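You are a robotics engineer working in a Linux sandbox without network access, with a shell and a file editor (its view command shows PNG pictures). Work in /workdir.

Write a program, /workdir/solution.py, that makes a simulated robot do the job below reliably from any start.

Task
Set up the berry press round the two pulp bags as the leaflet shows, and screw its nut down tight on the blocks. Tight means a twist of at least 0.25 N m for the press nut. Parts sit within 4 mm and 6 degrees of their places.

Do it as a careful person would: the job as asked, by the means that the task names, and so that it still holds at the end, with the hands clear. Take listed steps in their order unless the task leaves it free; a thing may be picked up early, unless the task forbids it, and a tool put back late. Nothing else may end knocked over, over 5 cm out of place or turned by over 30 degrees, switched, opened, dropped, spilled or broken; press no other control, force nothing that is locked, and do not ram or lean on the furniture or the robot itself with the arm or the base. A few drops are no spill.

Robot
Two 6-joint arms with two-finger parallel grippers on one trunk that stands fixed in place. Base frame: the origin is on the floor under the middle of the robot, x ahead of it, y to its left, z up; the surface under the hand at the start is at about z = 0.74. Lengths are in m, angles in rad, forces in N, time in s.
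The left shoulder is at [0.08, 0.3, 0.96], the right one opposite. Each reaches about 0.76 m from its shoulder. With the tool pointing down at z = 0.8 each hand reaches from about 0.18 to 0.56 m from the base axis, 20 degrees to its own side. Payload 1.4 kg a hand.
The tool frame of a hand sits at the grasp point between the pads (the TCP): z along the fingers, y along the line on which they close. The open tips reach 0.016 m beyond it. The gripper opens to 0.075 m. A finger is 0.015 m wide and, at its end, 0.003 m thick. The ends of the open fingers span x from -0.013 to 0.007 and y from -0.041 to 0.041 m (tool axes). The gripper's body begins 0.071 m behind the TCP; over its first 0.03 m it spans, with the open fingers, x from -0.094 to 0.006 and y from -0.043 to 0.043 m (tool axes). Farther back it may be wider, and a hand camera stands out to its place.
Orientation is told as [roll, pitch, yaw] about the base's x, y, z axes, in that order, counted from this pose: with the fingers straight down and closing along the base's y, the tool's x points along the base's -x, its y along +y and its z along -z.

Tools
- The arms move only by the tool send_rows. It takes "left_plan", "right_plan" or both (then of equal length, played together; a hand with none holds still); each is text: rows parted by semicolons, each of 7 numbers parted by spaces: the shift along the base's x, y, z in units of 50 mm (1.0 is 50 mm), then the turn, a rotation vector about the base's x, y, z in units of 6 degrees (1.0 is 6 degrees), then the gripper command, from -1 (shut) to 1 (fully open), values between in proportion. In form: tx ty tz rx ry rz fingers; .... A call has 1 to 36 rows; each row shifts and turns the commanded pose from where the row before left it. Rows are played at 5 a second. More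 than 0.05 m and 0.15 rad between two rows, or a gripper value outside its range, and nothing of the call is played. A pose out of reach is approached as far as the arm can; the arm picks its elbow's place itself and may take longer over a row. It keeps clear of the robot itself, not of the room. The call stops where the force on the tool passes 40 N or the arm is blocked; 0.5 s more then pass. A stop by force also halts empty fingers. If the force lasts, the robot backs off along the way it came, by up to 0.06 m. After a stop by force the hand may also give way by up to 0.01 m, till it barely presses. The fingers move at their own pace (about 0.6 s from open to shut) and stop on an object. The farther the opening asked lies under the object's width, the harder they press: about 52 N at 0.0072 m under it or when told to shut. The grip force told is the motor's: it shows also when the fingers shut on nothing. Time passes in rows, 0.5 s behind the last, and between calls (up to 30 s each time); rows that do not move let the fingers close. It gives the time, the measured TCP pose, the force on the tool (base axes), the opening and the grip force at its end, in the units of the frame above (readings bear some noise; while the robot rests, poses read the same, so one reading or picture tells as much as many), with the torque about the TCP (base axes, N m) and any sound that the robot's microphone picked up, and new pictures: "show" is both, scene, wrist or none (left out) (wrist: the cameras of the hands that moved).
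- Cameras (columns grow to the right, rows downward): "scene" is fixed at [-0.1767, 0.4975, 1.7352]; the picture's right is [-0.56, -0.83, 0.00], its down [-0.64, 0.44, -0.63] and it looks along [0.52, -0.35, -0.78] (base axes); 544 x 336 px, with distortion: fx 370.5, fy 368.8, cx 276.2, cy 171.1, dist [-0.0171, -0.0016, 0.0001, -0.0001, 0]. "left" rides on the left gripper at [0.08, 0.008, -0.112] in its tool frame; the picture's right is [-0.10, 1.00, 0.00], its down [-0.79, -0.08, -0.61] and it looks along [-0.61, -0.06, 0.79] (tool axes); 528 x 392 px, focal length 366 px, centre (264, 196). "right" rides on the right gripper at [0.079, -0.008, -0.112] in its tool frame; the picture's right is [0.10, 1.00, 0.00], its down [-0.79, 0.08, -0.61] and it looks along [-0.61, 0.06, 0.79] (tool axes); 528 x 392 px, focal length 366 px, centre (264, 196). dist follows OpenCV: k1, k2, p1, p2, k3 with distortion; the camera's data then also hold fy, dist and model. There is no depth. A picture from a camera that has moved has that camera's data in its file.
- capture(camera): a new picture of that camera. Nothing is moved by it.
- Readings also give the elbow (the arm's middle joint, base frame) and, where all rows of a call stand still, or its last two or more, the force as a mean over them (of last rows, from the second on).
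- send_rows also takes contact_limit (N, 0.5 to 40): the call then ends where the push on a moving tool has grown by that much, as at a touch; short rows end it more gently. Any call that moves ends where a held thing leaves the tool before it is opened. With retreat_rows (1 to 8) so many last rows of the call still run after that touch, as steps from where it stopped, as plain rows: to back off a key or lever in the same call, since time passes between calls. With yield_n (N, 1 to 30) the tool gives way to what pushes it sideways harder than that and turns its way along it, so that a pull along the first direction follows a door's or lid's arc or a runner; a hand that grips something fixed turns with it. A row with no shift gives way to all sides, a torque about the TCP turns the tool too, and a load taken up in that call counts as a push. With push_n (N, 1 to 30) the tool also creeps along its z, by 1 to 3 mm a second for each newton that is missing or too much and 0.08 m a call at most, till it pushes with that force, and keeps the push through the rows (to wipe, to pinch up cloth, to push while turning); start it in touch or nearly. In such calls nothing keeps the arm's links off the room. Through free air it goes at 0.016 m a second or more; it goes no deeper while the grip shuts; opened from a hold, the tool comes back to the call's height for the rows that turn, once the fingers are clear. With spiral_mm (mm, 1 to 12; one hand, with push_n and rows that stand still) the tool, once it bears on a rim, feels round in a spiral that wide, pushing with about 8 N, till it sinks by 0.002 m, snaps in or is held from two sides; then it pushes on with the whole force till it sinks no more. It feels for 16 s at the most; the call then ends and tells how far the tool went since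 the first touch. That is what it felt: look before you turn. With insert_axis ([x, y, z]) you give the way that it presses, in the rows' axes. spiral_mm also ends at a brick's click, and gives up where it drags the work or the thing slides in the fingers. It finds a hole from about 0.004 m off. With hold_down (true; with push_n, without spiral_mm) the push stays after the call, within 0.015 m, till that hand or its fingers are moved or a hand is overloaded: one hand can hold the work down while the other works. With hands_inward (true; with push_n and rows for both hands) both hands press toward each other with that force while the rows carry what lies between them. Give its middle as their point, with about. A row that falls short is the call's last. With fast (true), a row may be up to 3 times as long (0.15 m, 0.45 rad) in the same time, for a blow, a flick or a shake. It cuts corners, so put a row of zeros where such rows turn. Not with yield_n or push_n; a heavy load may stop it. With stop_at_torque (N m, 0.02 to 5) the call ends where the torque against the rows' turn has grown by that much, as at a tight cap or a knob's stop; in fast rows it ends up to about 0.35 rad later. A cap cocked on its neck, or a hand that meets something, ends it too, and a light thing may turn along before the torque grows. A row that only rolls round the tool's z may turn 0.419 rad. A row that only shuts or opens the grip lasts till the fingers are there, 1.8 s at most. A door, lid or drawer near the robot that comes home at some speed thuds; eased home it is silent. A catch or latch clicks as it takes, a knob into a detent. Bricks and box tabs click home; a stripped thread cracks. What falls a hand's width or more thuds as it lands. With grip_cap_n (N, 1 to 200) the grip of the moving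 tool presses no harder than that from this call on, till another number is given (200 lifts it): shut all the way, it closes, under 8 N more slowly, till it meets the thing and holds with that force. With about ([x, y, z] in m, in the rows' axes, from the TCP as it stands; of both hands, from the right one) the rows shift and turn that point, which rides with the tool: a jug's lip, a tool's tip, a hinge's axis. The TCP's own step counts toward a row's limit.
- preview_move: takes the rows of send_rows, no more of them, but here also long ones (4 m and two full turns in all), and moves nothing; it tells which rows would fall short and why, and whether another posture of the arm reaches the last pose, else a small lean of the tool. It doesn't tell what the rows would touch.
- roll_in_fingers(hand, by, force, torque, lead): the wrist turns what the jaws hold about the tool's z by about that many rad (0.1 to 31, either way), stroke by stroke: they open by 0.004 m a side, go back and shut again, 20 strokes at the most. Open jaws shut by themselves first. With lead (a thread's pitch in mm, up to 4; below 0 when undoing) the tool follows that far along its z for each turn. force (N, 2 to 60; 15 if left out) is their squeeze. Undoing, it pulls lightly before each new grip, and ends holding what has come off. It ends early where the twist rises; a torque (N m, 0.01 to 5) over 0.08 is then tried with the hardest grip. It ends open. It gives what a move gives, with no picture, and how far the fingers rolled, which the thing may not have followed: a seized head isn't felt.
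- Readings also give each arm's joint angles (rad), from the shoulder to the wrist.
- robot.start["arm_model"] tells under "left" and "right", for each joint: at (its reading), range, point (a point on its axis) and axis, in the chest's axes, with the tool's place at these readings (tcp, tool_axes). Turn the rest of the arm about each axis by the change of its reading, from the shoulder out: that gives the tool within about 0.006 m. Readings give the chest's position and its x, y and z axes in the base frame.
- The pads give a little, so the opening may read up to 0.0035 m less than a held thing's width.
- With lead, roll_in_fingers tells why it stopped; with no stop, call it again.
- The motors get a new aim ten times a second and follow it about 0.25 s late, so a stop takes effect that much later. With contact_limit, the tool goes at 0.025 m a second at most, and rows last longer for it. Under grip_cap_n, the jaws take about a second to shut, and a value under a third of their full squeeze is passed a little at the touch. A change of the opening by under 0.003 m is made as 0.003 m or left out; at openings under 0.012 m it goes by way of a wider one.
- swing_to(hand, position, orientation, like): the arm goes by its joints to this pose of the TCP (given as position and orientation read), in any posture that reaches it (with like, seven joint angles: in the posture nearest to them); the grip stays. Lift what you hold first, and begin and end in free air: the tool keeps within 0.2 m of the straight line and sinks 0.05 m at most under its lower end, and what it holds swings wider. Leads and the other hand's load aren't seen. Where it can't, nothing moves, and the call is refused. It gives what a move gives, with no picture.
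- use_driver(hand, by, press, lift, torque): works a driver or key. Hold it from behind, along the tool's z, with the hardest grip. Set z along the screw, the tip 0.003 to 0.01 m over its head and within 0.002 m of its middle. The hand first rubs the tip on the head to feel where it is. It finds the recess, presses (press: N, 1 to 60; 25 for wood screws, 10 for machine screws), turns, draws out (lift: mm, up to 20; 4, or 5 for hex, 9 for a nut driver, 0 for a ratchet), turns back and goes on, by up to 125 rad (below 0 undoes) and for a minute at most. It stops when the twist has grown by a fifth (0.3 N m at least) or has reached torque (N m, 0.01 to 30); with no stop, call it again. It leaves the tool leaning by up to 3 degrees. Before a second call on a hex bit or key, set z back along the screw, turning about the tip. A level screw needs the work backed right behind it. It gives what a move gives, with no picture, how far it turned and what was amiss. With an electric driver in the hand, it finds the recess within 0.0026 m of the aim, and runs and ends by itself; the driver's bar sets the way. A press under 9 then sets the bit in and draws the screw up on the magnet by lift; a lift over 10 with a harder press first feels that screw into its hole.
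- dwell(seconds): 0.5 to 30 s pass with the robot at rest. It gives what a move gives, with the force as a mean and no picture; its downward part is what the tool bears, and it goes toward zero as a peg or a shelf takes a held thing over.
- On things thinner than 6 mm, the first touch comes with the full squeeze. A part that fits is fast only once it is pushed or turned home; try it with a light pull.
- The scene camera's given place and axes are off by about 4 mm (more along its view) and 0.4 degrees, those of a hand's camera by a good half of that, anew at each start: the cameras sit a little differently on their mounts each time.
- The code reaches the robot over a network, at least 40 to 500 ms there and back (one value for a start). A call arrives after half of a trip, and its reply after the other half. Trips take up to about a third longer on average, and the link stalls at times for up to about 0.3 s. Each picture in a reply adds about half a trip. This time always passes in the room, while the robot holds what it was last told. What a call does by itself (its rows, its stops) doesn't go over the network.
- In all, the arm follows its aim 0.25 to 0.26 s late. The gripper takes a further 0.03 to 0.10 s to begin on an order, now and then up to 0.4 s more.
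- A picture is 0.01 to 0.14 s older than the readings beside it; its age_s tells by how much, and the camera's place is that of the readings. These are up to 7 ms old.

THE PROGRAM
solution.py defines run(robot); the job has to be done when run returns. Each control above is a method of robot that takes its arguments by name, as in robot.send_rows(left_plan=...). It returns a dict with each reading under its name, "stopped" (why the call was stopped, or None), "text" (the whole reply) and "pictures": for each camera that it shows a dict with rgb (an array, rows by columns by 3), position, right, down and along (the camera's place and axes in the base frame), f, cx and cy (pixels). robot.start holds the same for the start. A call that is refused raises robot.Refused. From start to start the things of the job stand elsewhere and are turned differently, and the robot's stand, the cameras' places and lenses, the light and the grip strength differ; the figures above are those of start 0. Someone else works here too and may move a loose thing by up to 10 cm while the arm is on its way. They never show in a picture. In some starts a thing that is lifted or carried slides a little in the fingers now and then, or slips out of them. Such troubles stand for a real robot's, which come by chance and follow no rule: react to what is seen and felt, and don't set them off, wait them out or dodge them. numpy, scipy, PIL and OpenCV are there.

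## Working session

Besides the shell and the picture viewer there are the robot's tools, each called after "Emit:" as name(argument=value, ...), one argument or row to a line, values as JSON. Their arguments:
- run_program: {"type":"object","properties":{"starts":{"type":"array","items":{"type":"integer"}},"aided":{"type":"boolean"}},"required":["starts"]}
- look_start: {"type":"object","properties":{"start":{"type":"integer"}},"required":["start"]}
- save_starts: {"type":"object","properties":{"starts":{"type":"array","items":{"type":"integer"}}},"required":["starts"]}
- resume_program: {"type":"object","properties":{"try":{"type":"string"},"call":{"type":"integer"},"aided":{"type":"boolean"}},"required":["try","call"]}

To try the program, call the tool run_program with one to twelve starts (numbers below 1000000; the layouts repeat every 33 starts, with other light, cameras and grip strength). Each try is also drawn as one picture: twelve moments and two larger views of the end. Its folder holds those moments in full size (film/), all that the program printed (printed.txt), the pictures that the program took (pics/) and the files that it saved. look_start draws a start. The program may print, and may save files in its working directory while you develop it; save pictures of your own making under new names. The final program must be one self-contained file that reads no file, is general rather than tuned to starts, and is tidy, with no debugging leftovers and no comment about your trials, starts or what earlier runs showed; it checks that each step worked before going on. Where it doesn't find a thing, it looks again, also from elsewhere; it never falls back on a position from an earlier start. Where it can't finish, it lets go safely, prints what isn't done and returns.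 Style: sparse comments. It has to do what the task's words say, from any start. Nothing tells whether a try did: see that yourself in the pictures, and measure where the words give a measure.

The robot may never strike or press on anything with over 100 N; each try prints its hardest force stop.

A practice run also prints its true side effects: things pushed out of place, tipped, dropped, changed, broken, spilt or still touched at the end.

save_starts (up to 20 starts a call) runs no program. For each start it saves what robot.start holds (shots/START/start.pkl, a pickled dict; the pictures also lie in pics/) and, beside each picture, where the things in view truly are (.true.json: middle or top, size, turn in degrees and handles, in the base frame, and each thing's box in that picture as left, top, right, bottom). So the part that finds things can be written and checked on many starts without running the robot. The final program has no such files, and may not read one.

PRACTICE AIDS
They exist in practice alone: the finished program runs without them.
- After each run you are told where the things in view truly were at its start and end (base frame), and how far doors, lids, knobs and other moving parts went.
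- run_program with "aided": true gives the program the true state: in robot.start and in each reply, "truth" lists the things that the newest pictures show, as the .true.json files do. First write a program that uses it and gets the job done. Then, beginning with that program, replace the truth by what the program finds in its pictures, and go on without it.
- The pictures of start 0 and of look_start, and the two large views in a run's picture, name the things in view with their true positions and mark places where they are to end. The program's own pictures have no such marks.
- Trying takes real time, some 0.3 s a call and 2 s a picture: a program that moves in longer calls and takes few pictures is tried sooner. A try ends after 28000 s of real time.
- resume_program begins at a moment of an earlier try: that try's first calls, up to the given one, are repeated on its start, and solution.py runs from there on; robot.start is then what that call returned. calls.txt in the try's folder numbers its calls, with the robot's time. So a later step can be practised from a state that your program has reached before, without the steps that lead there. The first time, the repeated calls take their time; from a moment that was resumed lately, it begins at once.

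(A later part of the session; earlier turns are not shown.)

Emit:
run_program(
  starts=[308,309,310,311,312,313,314,315,316,317,318,319],
)

```text
start 308: the program ran to its end; ended at 1432 s after 432 calls; force stops 0; side effects: none; picture: runs/047_start308/film.png
truly, at the start (base frame, m): pulp bag middle [0.555, -0.149, 0.771], turned 57.0 degrees; basket half middle [0.57, -0.379, 0.787], turned -53.0 degrees; half-round board middle [0.422, 0.219, 0.758], turned 59.0 degrees; press block middle [0.745, -0.079, 0.753], turned -61.0 degrees; pulp bag middle [0.608, 0.213, 0.771], turned 88.0 degrees; basket half middle [0.511, 0.418, 0.787], turned 3.0 degrees; brass staple middle [0.33, -0.07, 0.766], turned -80.0 degrees; half-round board middle [0.338, 0.412, 0.758], turned 168.0 degrees; press block middle [0.425, -0.254, 0.753], turned 94.0 degrees; press nut middle [0.351, 0.045, 0.758], turned -131.0 degrees; staple holder middle [0.336, -0.103, 0.754], turned -80.0 degrees; leaflet middle [0.797, 0.285, 0.873], turned -89.0 degrees
truly, at the end (base frame, m): pulp bag middle [0.539, 0.064, 0.816], turned 90.0 degrees; basket half middle [0.541, -0.01, 0.827], turned -90.0 degrees; brass staple middle [0.457, 0.03, 0.857], turned -90.0 degrees; half-round board middle [0.54, -0.006, 0.865], turned -90.0 degrees; press block middle [0.514, 0.03, 0.896], turned 89.0 degrees; pulp bag middle [0.54, -0.007, 0.816], turned -90.0 degrees; basket half middle [0.541, 0.07, 0.827], turned 90.0 degrees; brass staple middle [0.624, 0.03, 0.857], turned -90.0 degrees; half-round board middle [0.54, 0.066, 0.865], turned 90.0 degrees; press block middle [0.565, 0.029, 0.896], turned 89.0 degrees; press nut middle [0.54, 0.03, 0.927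], turned 132.0 degrees; staple holder middle [0.336, -0.103, 0.754], turned -80.0 degrees
Setback: the bag slipped from the left hand.
Setback: the nut is not where it was.
The press is set up and its nut is tight.

start 309: the program ran to its end; ended at 1275 s after 409 calls; force stops 0; side effects: none; picture: runs/047_start309/film.png
truly, at the start (base frame, m): pulp bag middle [0.689, -0.211, 0.771], turned -21.0 degrees; basket half middle [0.532, -0.44, 0.787], turned -137.0 degrees; brass staple middle [0.276, -0.25, 0.766], turned -96.0 degrees; half-round board middle [0.384, 0.116, 0.758], turned 73.0 degrees; press block middle [0.367, -0.294, 0.753], turned -51.0 degrees; pulp bag middle [0.553, 0.06, 0.771], turned 93.0 degrees; basket half middle [0.535, 0.23, 0.787], turned 171.0 degrees; brass staple middle [0.282, -0.185, 0.766], turned -96.0 degrees; half-round board middle [0.402, 0.238, 0.758], turned 78.0 degrees; press block middle [0.364, -0.439, 0.753], turned 129.0 degrees; press nut middle [0.304, -0.075, 0.758], turned 141.0 degrees; staple holder middle [0.279, -0.217, 0.754], turned -96.0 degrees; leaflet middle [0.774, 0.119, 0.873], turned -78.0 degrees
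truly, at the end (base frame, m): pulp bag middle [0.491, -0.157, 0.816], turned -90.0 degrees; basket half middle [0.491, -0.16, 0.827], turned -89.0 degrees; brass staple middle [0.407, -0.122, 0.857], turned -90.0 degrees; half-round board middle [0.489, -0.085, 0.865], turned 90.0 degrees; press block middle [0.514, -0.12, 0.896], turned -90.0 degrees; basket half middle [0.49, -0.081, 0.827], turned 91.0 degrees; brass staple middle [0.573, -0.119, 0.857], turned -90.0 degrees; half-round board middle [0.49, -0.156, 0.865], turned -91.0 degrees; press block middle [0.466, -0.119, 0.896], turned 90.0 degrees; press nut middle [0.49, -0.12, 0.927], turned 164.0 degrees; staple holder middle [0.28, -0.218, 0.754], turned -96.0 degrees
The press is set up and its nut is tight.

start 310: the program ran to its end; ended at 1358 s after 408 calls; force stops 0; side effects: none; picture: runs/047_start310/film.png
truly, at the start (base frame, m): pulp bag middle [0.444, -0.133, 0.771], turned 49.0 degrees; basket half middle [0.575, -0.322, 0.787], turned -54.0 degrees; brass staple middle [0.318, -0.164, 0.766], turned -106.0 degrees; half-round board middle [0.348, 0.215, 0.758], turned 61.0 degrees; press block middle [0.409, -0.364, 0.753], turned -87.0 degrees; pulp bag middle [0.522, 0.199, 0.771], turned 83.0 degrees; basket half middle [0.488, 0.393, 0.787], turned 128.0 degrees; brass staple middle [0.336, -0.101, 0.766], turned -106.0 degrees; half-round board middle [0.302, 0.415, 0.758], turned -105.0 degrees; press block middle [0.62, -0.093, 0.753], turned 162.0 degrees; press nut middle [0.337, 0.017, 0.758], turned 76.0 degrees; staple holder middle [0.327, -0.132, 0.754], turned -106.0 degrees; leaflet middle [0.76, 0.3, 0.873], turned -82.0 degrees
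truly, at the end (base frame, m): pulp bag middle [0.491, -0.006, 0.816], turned -90.0 degrees; basket half middle [0.492, -0.01, 0.827], turned -90.0 degrees; brass staple middle [0.407, 0.029, 0.857], turned -88.0 degrees; half-round board middle [0.492, 0.065, 0.865], turned 90.0 degrees; press block middle [0.514, 0.031, 0.896], turned 90.0 degrees; pulp bag middle [0.49, 0.066, 0.816], turned 90.0 degrees; basket half middle [0.49, 0.07, 0.827], turned 90.0 degrees; brass staple middle [0.574, 0.031, 0.857], turned -88.0 degrees; half-round board middle [0.49, -0.006, 0.865], turned -90.0 degrees; press block middle [0.466, 0.032, 0.896], turned -91.0 degrees; press nut middle [0.49, 0.03, 0.927], turned 165.0 degrees; staple holder middle [0.323, -0.131, 0.754], turned -101.0 degrees
Setback: the left arm was stopped.
Setback: the bag slipped from the left hand.
Setback: the board slipped from the left hand.
Setback: the nut slipped from the right hand.
The press is set up and its nut is tight.

start 311: the program ran to its end; ended at 1068 s after 357 calls; force stops 0; side effects: none; picture: runs/047_start311/film.png
truly, at the start (base frame, m): pulp bag middle [0.617, -0.07, 0.771], turned 145.0 degrees; basket half middle [0.588, -0.334, 0.787], turned -96.0 degrees; brass staple middle [0.344, -0.184, 0.766], turned -84.0 degrees; half-round board middle [0.333, 0.255, 0.758], turned 65.0 degrees; press block middle [0.507, -0.205, 0.753], turned -10.0 degrees; pulp bag middle [0.517, 0.184, 0.771], turned 75.0 degrees; basket half middle [0.554, 0.376, 0.787], turned 173.0 degrees; brass staple middle [0.337, -0.119, 0.766], turned -84.0 degrees; half-round board middle [0.38, 0.415, 0.758], turned -114.0 degrees; press block middle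 [0.393, -0.314, 0.753], turned -153.0 degrees; press nut middle [0.322, -0.008, 0.758], turned 23.0 degrees; staple holder middle [0.34, -0.152, 0.754], turned -84.0 degrees; leaflet middle [0.755, 0.373, 0.873], turned -89.0 degrees
truly, at the end (base frame, m): pulp bag middle [0.491, -0.006, 0.816], turned -90.0 degrees; basket half middle [0.491, -0.01, 0.827], turned -90.0 degrees; brass staple middle [0.408, 0.03, 0.857], turned -90.0 degrees; half-round board middle [0.49, 0.068, 0.865], turned 90.0 degrees; press block middle [0.466, 0.029, 0.896], turned 89.0 degrees; basket half middle [0.491, 0.069, 0.827], turned 90.0 degrees; brass staple middle [0.574, 0.03, 0.857], turned -92.0 degrees; half-round board middle [0.49, -0.006, 0.865], turned -90.0 degrees; press block middle [0.515, 0.03, 0.896], turned -90.0 degrees; press nut middle [0.49, 0.03, 0.927], turned -37.0 degrees; staple holder middle [0.341, -0.151, 0.754], turned -83.0 degrees
Setback: the staple is not where it was.
The press is set up and its nut is tight.

start 312: the program ran to its end; ended at 1197 s after 380 calls; force stops 0; side effects: none; picture: runs/047_start312/film.png
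truly, at the start (base frame, m): pulp bag middle [0.452, -0.242, 0.771], turned -61.0 degrees; basket half middle [0.632, -0.309, 0.787], turned -65.0 degrees; brass staple middle [0.268, -0.183, 0.766], turned -89.0 degrees; half-round board middle [0.378, 0.1, 0.758], turned 90.0 degrees; press block middle [0.368, -0.369, 0.753], turned 60.0 degrees; pulp bag middle [0.477, 0.196, 0.771], turned -104.0 degrees; basket half middle [0.496, 0.357, 0.787], turned 119.0 degrees; brass staple middle [0.266, -0.117, 0.766], turned -89.0 degrees; half-round board middle [0.315, 0.301, 0.758], turned 57.0 degrees; press block middle [0.396, -0.478, 0.753], turned 151.0 degrees; press nut middle [0.346, -0.093, 0.758], turned 84.0 degrees; staple holder middle [0.267, -0.15, 0.754], turned -89.0 degrees; leaflet middle [0.72, 0.217, 0.873], turned -86.0 degrees
truly, at the end (base frame, m): basket half middle [0.491, -0.11, 0.827], turned -90.0 degrees; brass staple middle [0.408, -0.069, 0.857], turned -91.0 degrees; half-round board middle [0.49, -0.035, 0.865], turned 90.0 degrees; press block middle [0.513, -0.07, 0.896], turned -91.0 degrees; pulp bag middle [0.49, -0.105, 0.816], turned -90.0 degrees; basket half middle [0.492, -0.031, 0.827], turned 90.0 degrees; brass staple middle [0.574, -0.071, 0.857], turned -91.0 degrees; half-round board middle [0.489, -0.105, 0.865], turned -90.0 degrees; press block middle [0.468, -0.069, 0.896], turned -90.0 degrees; press nut middle [0.49, -0.07, 0.927], turned 58.0 degrees; staple holder middle [0.267, -0.15, 0.754], turned -89.0 degrees
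Setback: the half is not where it was.
Setback: the board slipped from the left hand.
The press is set up and its nut is tight.

start 313: the program ran to its end; ended at 1353 s after 410 calls; force stops 0; side effects: none; picture: runs/047_start313/film.png
truly, at the start (base frame, m): pulp bag middle [0.559, -0.146, 0.771], turned 87.0 degrees; basket half middle [0.587, -0.307, 0.787], turned 125.0 degrees; brass staple middle [0.398, -0.186, 0.766], turned -98.0 degrees; half-round board middle [0.369, 0.211, 0.758], turned 94.0 degrees; press block middle [0.33, -0.184, 0.753], turned 108.0 degrees; pulp bag middle [0.55, 0.168, 0.771], turned 80.0 degrees; basket half middle [0.537, 0.399, 0.787], turned 14.0 degrees; brass staple middle [0.408, -0.121, 0.766], turned -98.0 degrees; half-round board middle [0.347, 0.35, 0.758], turned 72.0 degrees; press block middle [0.328, -0.315, 0.753], turned -127.0 degrees; press nut middle [0.323, 0.017, 0.758], turned -51.0 degrees; staple holder middle [0.403, -0.153, 0.754], turned -98.0 degrees; leaflet middle [0.737, 0.32, 0.873], turned -89.0 degrees
truly, at the end (base frame, m): basket half middle [0.49, -0.01, 0.827], turned -90.0 degrees; brass staple middle [0.407, 0.031, 0.857], turned -91.0 degrees; half-round board middle [0.489, 0.065, 0.865], turned 90.0 degrees; press block middle [0.513, 0.029, 0.896], turned 90.0 degrees; pulp bag middle [0.492, -0.006, 0.816], turned -90.0 degrees; basket half middle [0.49, 0.07, 0.827], turned 90.0 degrees; brass staple middle [0.574, 0.029, 0.857], turned -91.0 degrees; half-round board middle [0.49, -0.006, 0.865], turned -91.0 degrees; press block middle [0.466, 0.032, 0.896], turned -91.0 degrees; press nut middle [0.49, 0.03, 0.927], turned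 -62.0 degrees; staple holder middle [0.403, -0.153, 0.754], turned -98.0 degrees
Setback: the bag is not where it was.
The press is set up and its nut is tight.

start 314: the program ran to its end; ended at 1149 s after 341 calls; force stops 0; side effects: none; picture: runs/047_start314/film.png
truly, at the start (base frame, m): pulp bag middle [0.46, -0.208, 0.771], turned -77.0 degrees; basket half middle [0.516, -0.441, 0.787], turned 7.0 degrees; brass staple middle [0.327, -0.243, 0.766], turned -89.0 degrees; half-round board middle [0.341, 0.144, 0.758], turned -42.0 degrees; press block middle [0.269, -0.306, 0.753], turned -92.0 degrees; pulp bag middle [0.59, -0.145, 0.771], turned 159.0 degrees; basket half middle [0.426, 0.378, 0.787], turned -121.0 degrees; brass staple middle [0.326, -0.177, 0.766], turned -89.0 degrees; half-round board middle [0.335, 0.256, 0.758], turned 89.0 degrees; press block middle [0.377, -0.409, 0.753], turned 92.0 degrees; press nut middle [0.298, -0.039, 0.758], turned 159.0 degrees; staple holder middle [0.326, -0.21, 0.754], turned -89.0 degrees; leaflet middle [0.72, 0.255, 0.873], turned -72.0 degrees
truly, at the end (base frame, m): pulp bag middle [0.491, -0.057, 0.816], turned -90.0 degrees; basket half middle [0.49, -0.062, 0.827], turned -90.0 degrees; brass staple middle [0.573, -0.023, 0.857], turned -91.0 degrees; half-round board middle [0.49, -0.056, 0.865], turned -90.0 degrees; press block middle [0.514, -0.02, 0.896], turned -89.0 degrees; pulp bag middle [0.49, 0.017, 0.816], turned 90.0 degrees; basket half middle [0.49, 0.018, 0.827], turned 89.0 degrees; brass staple middle [0.407, -0.021, 0.857], turned -90.0 degrees; half-round board middle [0.49, 0.016, 0.865], turned 89.0 degrees; press block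 middle [0.466, -0.018, 0.896], turned -91.0 degrees; press nut middle [0.49, -0.02, 0.927], turned 59.0 degrees; staple holder middle [0.328, -0.21, 0.754], turned -89.0 degrees
Setback: the bag is not where it was.
Setback: the block slipped from the right hand.
The press is set up and its nut is tight.

start 315: the program ran to its end; ended at 1066 s after 335 calls; force stops 0; side effects: none; picture: runs/047_start315/film.png
truly, at the start (base frame, m): pulp bag middle [0.726, -0.092, 0.771], turned -64.0 degrees; basket half middle [0.481, -0.403, 0.787], turned 17.0 degrees; brass staple middle [0.301, -0.26, 0.766], turned -91.0 degrees; half-round board middle [0.373, 0.164, 0.758], turned 81.0 degrees; press block middle [0.372, -0.351, 0.753], turned 76.0 degrees; pulp bag middle [0.561, 0.111, 0.771], turned 37.0 degrees; basket half middle [0.5, 0.38, 0.787], turned 38.0 degrees; brass staple middle [0.303, -0.194, 0.766], turned -91.0 degrees; half-round board middle [0.315, 0.309, 0.758], turned 99.0 degrees; press block middle [0.502, -0.181, 0.753], turned 63.0 degrees; press nut middle [0.317, -0.037, 0.758], turned -3.0 degrees; staple holder middle [0.302, -0.227, 0.754], turned -91.0 degrees; leaflet middle [0.758, 0.259, 0.873], turned -84.0 degrees
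truly, at the end (base frame, m): pulp bag middle [0.49, -0.057, 0.816], turned -90.0 degrees; basket half middle [0.49, -0.06, 0.827], turned -90.0 degrees; brass staple middle [0.408, -0.02, 0.857], turned -91.0 degrees; half-round board middle [0.49, 0.017, 0.865], turned 90.0 degrees; press block middle [0.513, -0.02, 0.896], turned 89.0 degrees; basket half middle [0.492, 0.02, 0.827], turned 90.0 degrees; brass staple middle [0.574, -0.02, 0.857], turned -93.0 degrees; half-round board middle [0.489, -0.057, 0.865], turned -91.0 degrees; press block middle [0.466, -0.019, 0.896], turned 89.0 degrees; press nut middle [0.49, -0.02, 0.927], turned 28.0 degrees; staple holder middle [0.303, -0.227, 0.754], turned -91.0 degrees
The press is set up and its nut is tight.

start 316: the program ran to its end; ended at 1105 s after 370 calls; force stops 0; side effects: none; picture: runs/047_start316/film.png
truly, at the start (base frame, m): pulp bag middle [0.543, -0.233, 0.771], turned -17.0 degrees; basket half middle [0.422, -0.439, 0.787], turned -127.0 degrees; brass staple middle [0.359, -0.21, 0.766], turned -70.0 degrees; half-round board middle [0.374, 0.178, 0.758], turned 103.0 degrees; press block middle [0.371, -0.305, 0.753], turned -179.0 degrees; pulp bag middle [0.569, 0.16, 0.771], turned 46.0 degrees; basket half middle [0.582, 0.324, 0.787], turned 113.0 degrees; brass staple middle [0.337, -0.148, 0.766], turned -70.0 degrees; half-round board middle [0.39, 0.353, 0.758], turned -6.0 degrees; press block middle [0.43, -0.104, 0.753], turned 81.0 degrees; press nut middle [0.351, 0.048, 0.758], turned -72.0 degrees; staple holder middle [0.348, -0.179, 0.754], turned -70.0 degrees; leaflet middle [0.821, 0.275, 0.873], turned -82.0 degrees
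truly, at the end (base frame, m): pulp bag middle [0.541, -0.055, 0.816], turned -90.0 degrees; basket half middle [0.541, -0.06, 0.827], turned -90.0 degrees; brass staple middle [0.457, -0.02, 0.857], turned -90.0 degrees; half-round board middle [0.541, 0.015, 0.865], turned 90.0 degrees; press block middle [0.562, -0.019, 0.896], turned 90.0 degrees; basket half middle [0.54, 0.02, 0.827], turned 90.0 degrees; brass staple middle [0.624, -0.021, 0.857], turned -90.0 degrees; half-round board middle [0.54, -0.056, 0.865], turned -90.0 degrees; press block middle [0.516, -0.019, 0.896], turned 89.0 degrees; press nut middle [0.54, -0.02, 0.927], turned -155.0 degrees; staple holder middle [0.349, -0.179, 0.754], turned -71.0 degrees
Setback: the bag is not where it was.
The press is set up and its nut is tight.

start 317: the program ran to its end; ended at 1256 s after 398 calls; force stops 0; side effects: none; picture: runs/047_start317/film.png
truly, at the start (base frame, m): pulp bag middle [0.49, -0.115, 0.771], turned 116.0 degrees; basket half middle [0.713, -0.258, 0.787], turned 96.0 degrees; brass staple middle [0.315, -0.169, 0.766], turned -87.0 degrees; half-round board middle [0.41, 0.232, 0.758], turned 91.0 degrees; press block middle [0.339, -0.33, 0.753], turned -73.0 degrees; pulp bag middle [0.557, 0.189, 0.771], turned -102.0 degrees; basket half middle [0.47, 0.422, 0.787], turned -176.0 degrees; brass staple middle [0.311, -0.103, 0.766], turned -87.0 degrees; half-round board middle [0.341, 0.431, 0.758], turned 151.0 degrees; press block middle [0.555, -0.288, 0.753], turned 97.0 degrees; staple holder middle [0.313, -0.136, 0.754], turned -87.0 degrees; leaflet middle [0.784, 0.268, 0.873], turned -83.0 degrees
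truly, at the end (base frame, m): basket half middle [0.49, 0.071, 0.827], turned 91.0 degrees; brass staple middle [0.574, 0.033, 0.857], turned -89.0 degrees; half-round board middle [0.489, 0.065, 0.865], turned 90.0 degrees; press block middle [0.514, 0.03, 0.896], turned -91.0 degrees; pulp bag middle [0.492, -0.007, 0.816], turned -90.0 degrees; basket half middle [0.491, -0.009, 0.827], turned -89.0 degrees; brass staple middle [0.407, 0.03, 0.857], turned -89.0 degrees; half-round board middle [0.49, -0.006, 0.865], turned -90.0 degrees; press block middle [0.467, 0.031, 0.896], turned -90.0 degrees; press nut middle [0.49, 0.03, 0.927], turned 132.0 degrees; staple holder middle [0.313, -0.135, 0.754], turned -87.0 degrees
The press is set up and its nut is tight.

start 318: the program ran to its end; ended at 1167 s after 376 calls; force stops 0; side effects: none; picture: runs/047_start318/film.png
truly, at the start (base frame, m): pulp bag middle [0.478, -0.204, 0.771], turned 103.0 degrees; basket half middle [0.595, -0.366, 0.787], turned 162.0 degrees; brass staple middle [0.323, -0.202, 0.766], turned -87.0 degrees; half-round board middle [0.422, 0.187, 0.758], turned 56.0 degrees; press block middle [0.426, -0.391, 0.753], turned 21.0 degrees; pulp bag middle [0.605, 0.18, 0.771], turned -69.0 degrees; basket half middle [0.541, 0.329, 0.787], turned 92.0 degrees; brass staple middle [0.319, -0.136, 0.766], turned -87.0 degrees; half-round board middle [0.367, 0.352, 0.758], turned 133.0 degrees; press block middle [0.75, -0.133, 0.753], turned 119.0 degrees; staple holder middle [0.321, -0.169, 0.754], turned -87.0 degrees; leaflet middle [0.824, 0.276, 0.873], turned -79.0 degrees
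truly, at the end (base frame, m): basket half middle [0.54, -0.059, 0.827], turned -90.0 degrees; brass staple middle [0.457, -0.02, 0.857], turned -92.0 degrees; half-round board middle [0.54, 0.015, 0.865], turned 90.0 degrees; press block middle [0.564, -0.02, 0.896], turned 89.0 degrees; pulp bag middle [0.54, -0.057, 0.816], turned -90.0 degrees; basket half middle [0.541, 0.019, 0.827], turned 90.0 degrees; brass staple middle [0.624, -0.02, 0.857], turned -90.0 degrees; half-round board middle [0.54, -0.056, 0.865], turned -90.0 degrees; press block middle [0.514, -0.02, 0.896], turned -90.0 degrees; press nut middle [0.54, -0.02, 0.927], turned 12.0 degrees; staple holder middle [0.321, -0.169, 0.754], turned -87.0 degrees
The press is set up and its nut is tight.

start 319: the program ran to its end; ended at 1295 s after 387 calls; force stops 0; side effects: none; picture: runs/047_start319/film.png
truly, at the start (base frame, m): pulp bag middle [0.603, -0.148, 0.771], turned 17.0 degrees; basket half middle [0.557, -0.346, 0.787], turned -174.0 degrees; brass staple middle [0.277, -0.258, 0.766], turned -94.0 degrees; half-round board middle [0.33, 0.131, 0.758], turned -89.0 degrees; press block middle [0.337, -0.473, 0.753], turned -67.0 degrees; pulp bag middle [0.51, 0.147, 0.771], turned -80.0 degrees; basket half middle [0.508, 0.362, 0.787], turned 47.0 degrees; brass staple middle [0.281, -0.192, 0.766], turned -94.0 degrees; half-round board middle [0.336, 0.28, 0.758], turned -135.0 degrees; press block middle [0.482, -0.356, 0.753], turned -91.0 degrees; press nut middle [0.342, 0.021, 0.758], turned 167.0 degrees; staple holder middle [0.279, -0.225, 0.754], turned -94.0 degrees; leaflet middle [0.768, 0.19, 0.873], turned -80.0 degrees
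truly, at the end (base frame, m): basket half middle [0.491, -0.06, 0.827], turned -90.0 degrees; brass staple middle [0.408, -0.021, 0.857], turned -90.0 degrees; half-round board middle [0.49, 0.016, 0.865], turned 90.0 degrees; press block middle [0.466, -0.02, 0.896], turned 90.0 degrees; pulp bag middle [0.491, -0.056, 0.816], turned -90.0 degrees; basket half middle [0.491, 0.019, 0.827], turned 90.0 degrees; brass staple middle [0.574, -0.021, 0.857], turned -89.0 degrees; half-round board middle [0.49, -0.058, 0.865], turned -90.0 degrees; press block middle [0.513, -0.02, 0.896], turned -91.0 degrees; press nut middle [0.49, -0.02, 0.927], turned 154.0 degrees; staple holder middle [0.279, -0.225, 0.754], turned -93.0 degrees
Setback: the board is not where it was.
The press is set up and its nut is tight.
```

View /workdir/runs/047_start310/film.png

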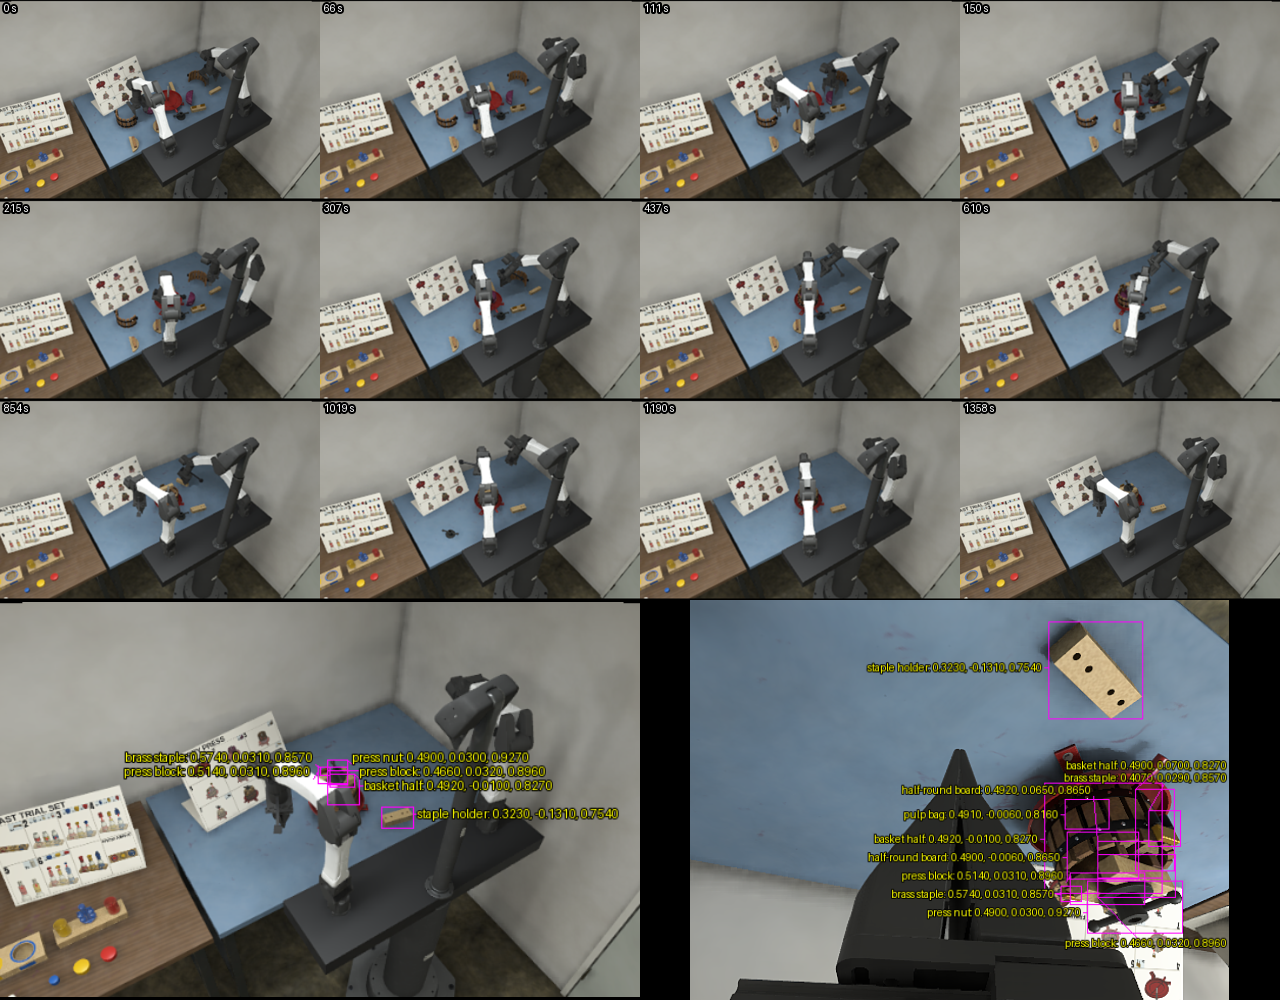

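```bash
cd /workdir; cmp solution.py /tmp/final_047.py && cmp solution.py runs/047_start319/solution.py && echo "same as tested"; grep -nE "open\(|exec\(|pickle|imread|truth|/workdir" solution.py; grep -nE "^\s*#" solution.py | grep -v -- "-----" | cut -c1-170; grep -n "print(" solution.py | cut -c1-150; grep -c slipped runs/047_*/printed.txt | tr '\n' ' '
```

```text
same as tested
292:# Half-round parts have their origin at the middle of their circle and bulge toward +x.
401:# material, log(R/G), log(B/G), log brightness against the table, and the three spreads
889:# how each kind may lie on the table (a turn, in degrees), the usual way first
1279:        # the robot keeps off its own body by where it reads the hand to be
1620:        # a far thing is best hooked: the pad may slip on it, and a push may turn it out of reach
1634:                # only a pad draws a thing along, and it touches only if the finger stands steeper than its back
1653:# kind: height over the table, and the way in as (outward, upward) shifts, all in mm
1713:        # the far block leans toward the spindle and has to keep off it
1735:# postures of the left arm, high over the table, from which the two cameras between them see all of it
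1744:# how a load may have slid: a factor on SLIDE, a swing about the pads in degrees, and the better fit that this asks for
2193:                print(f"Setback: {setback}.")
2208:                print(f"Setback: {setback}.")
2214:        print("Not done: " + "; ".join(undone) + "." if undone else "The press is set up and its nut is tight.")
runs/047_start308/printed.txt:1 runs/047_start309/printed.txt:0 runs/047_start310/printed.txt:3 runs/047_start311/printed.txt:0 runs/047_start312/printed.txt:1 runs/047_start313/printed.txt:0 runs/047_start314/printed.txt:1 runs/047_start315/printed.txt:0 runs/047_start316/printed.txt:0 runs/047_start317/printed.txt:0 runs/047_start318/printed.txt:0 runs/047_start319/printed.txt:0 
```

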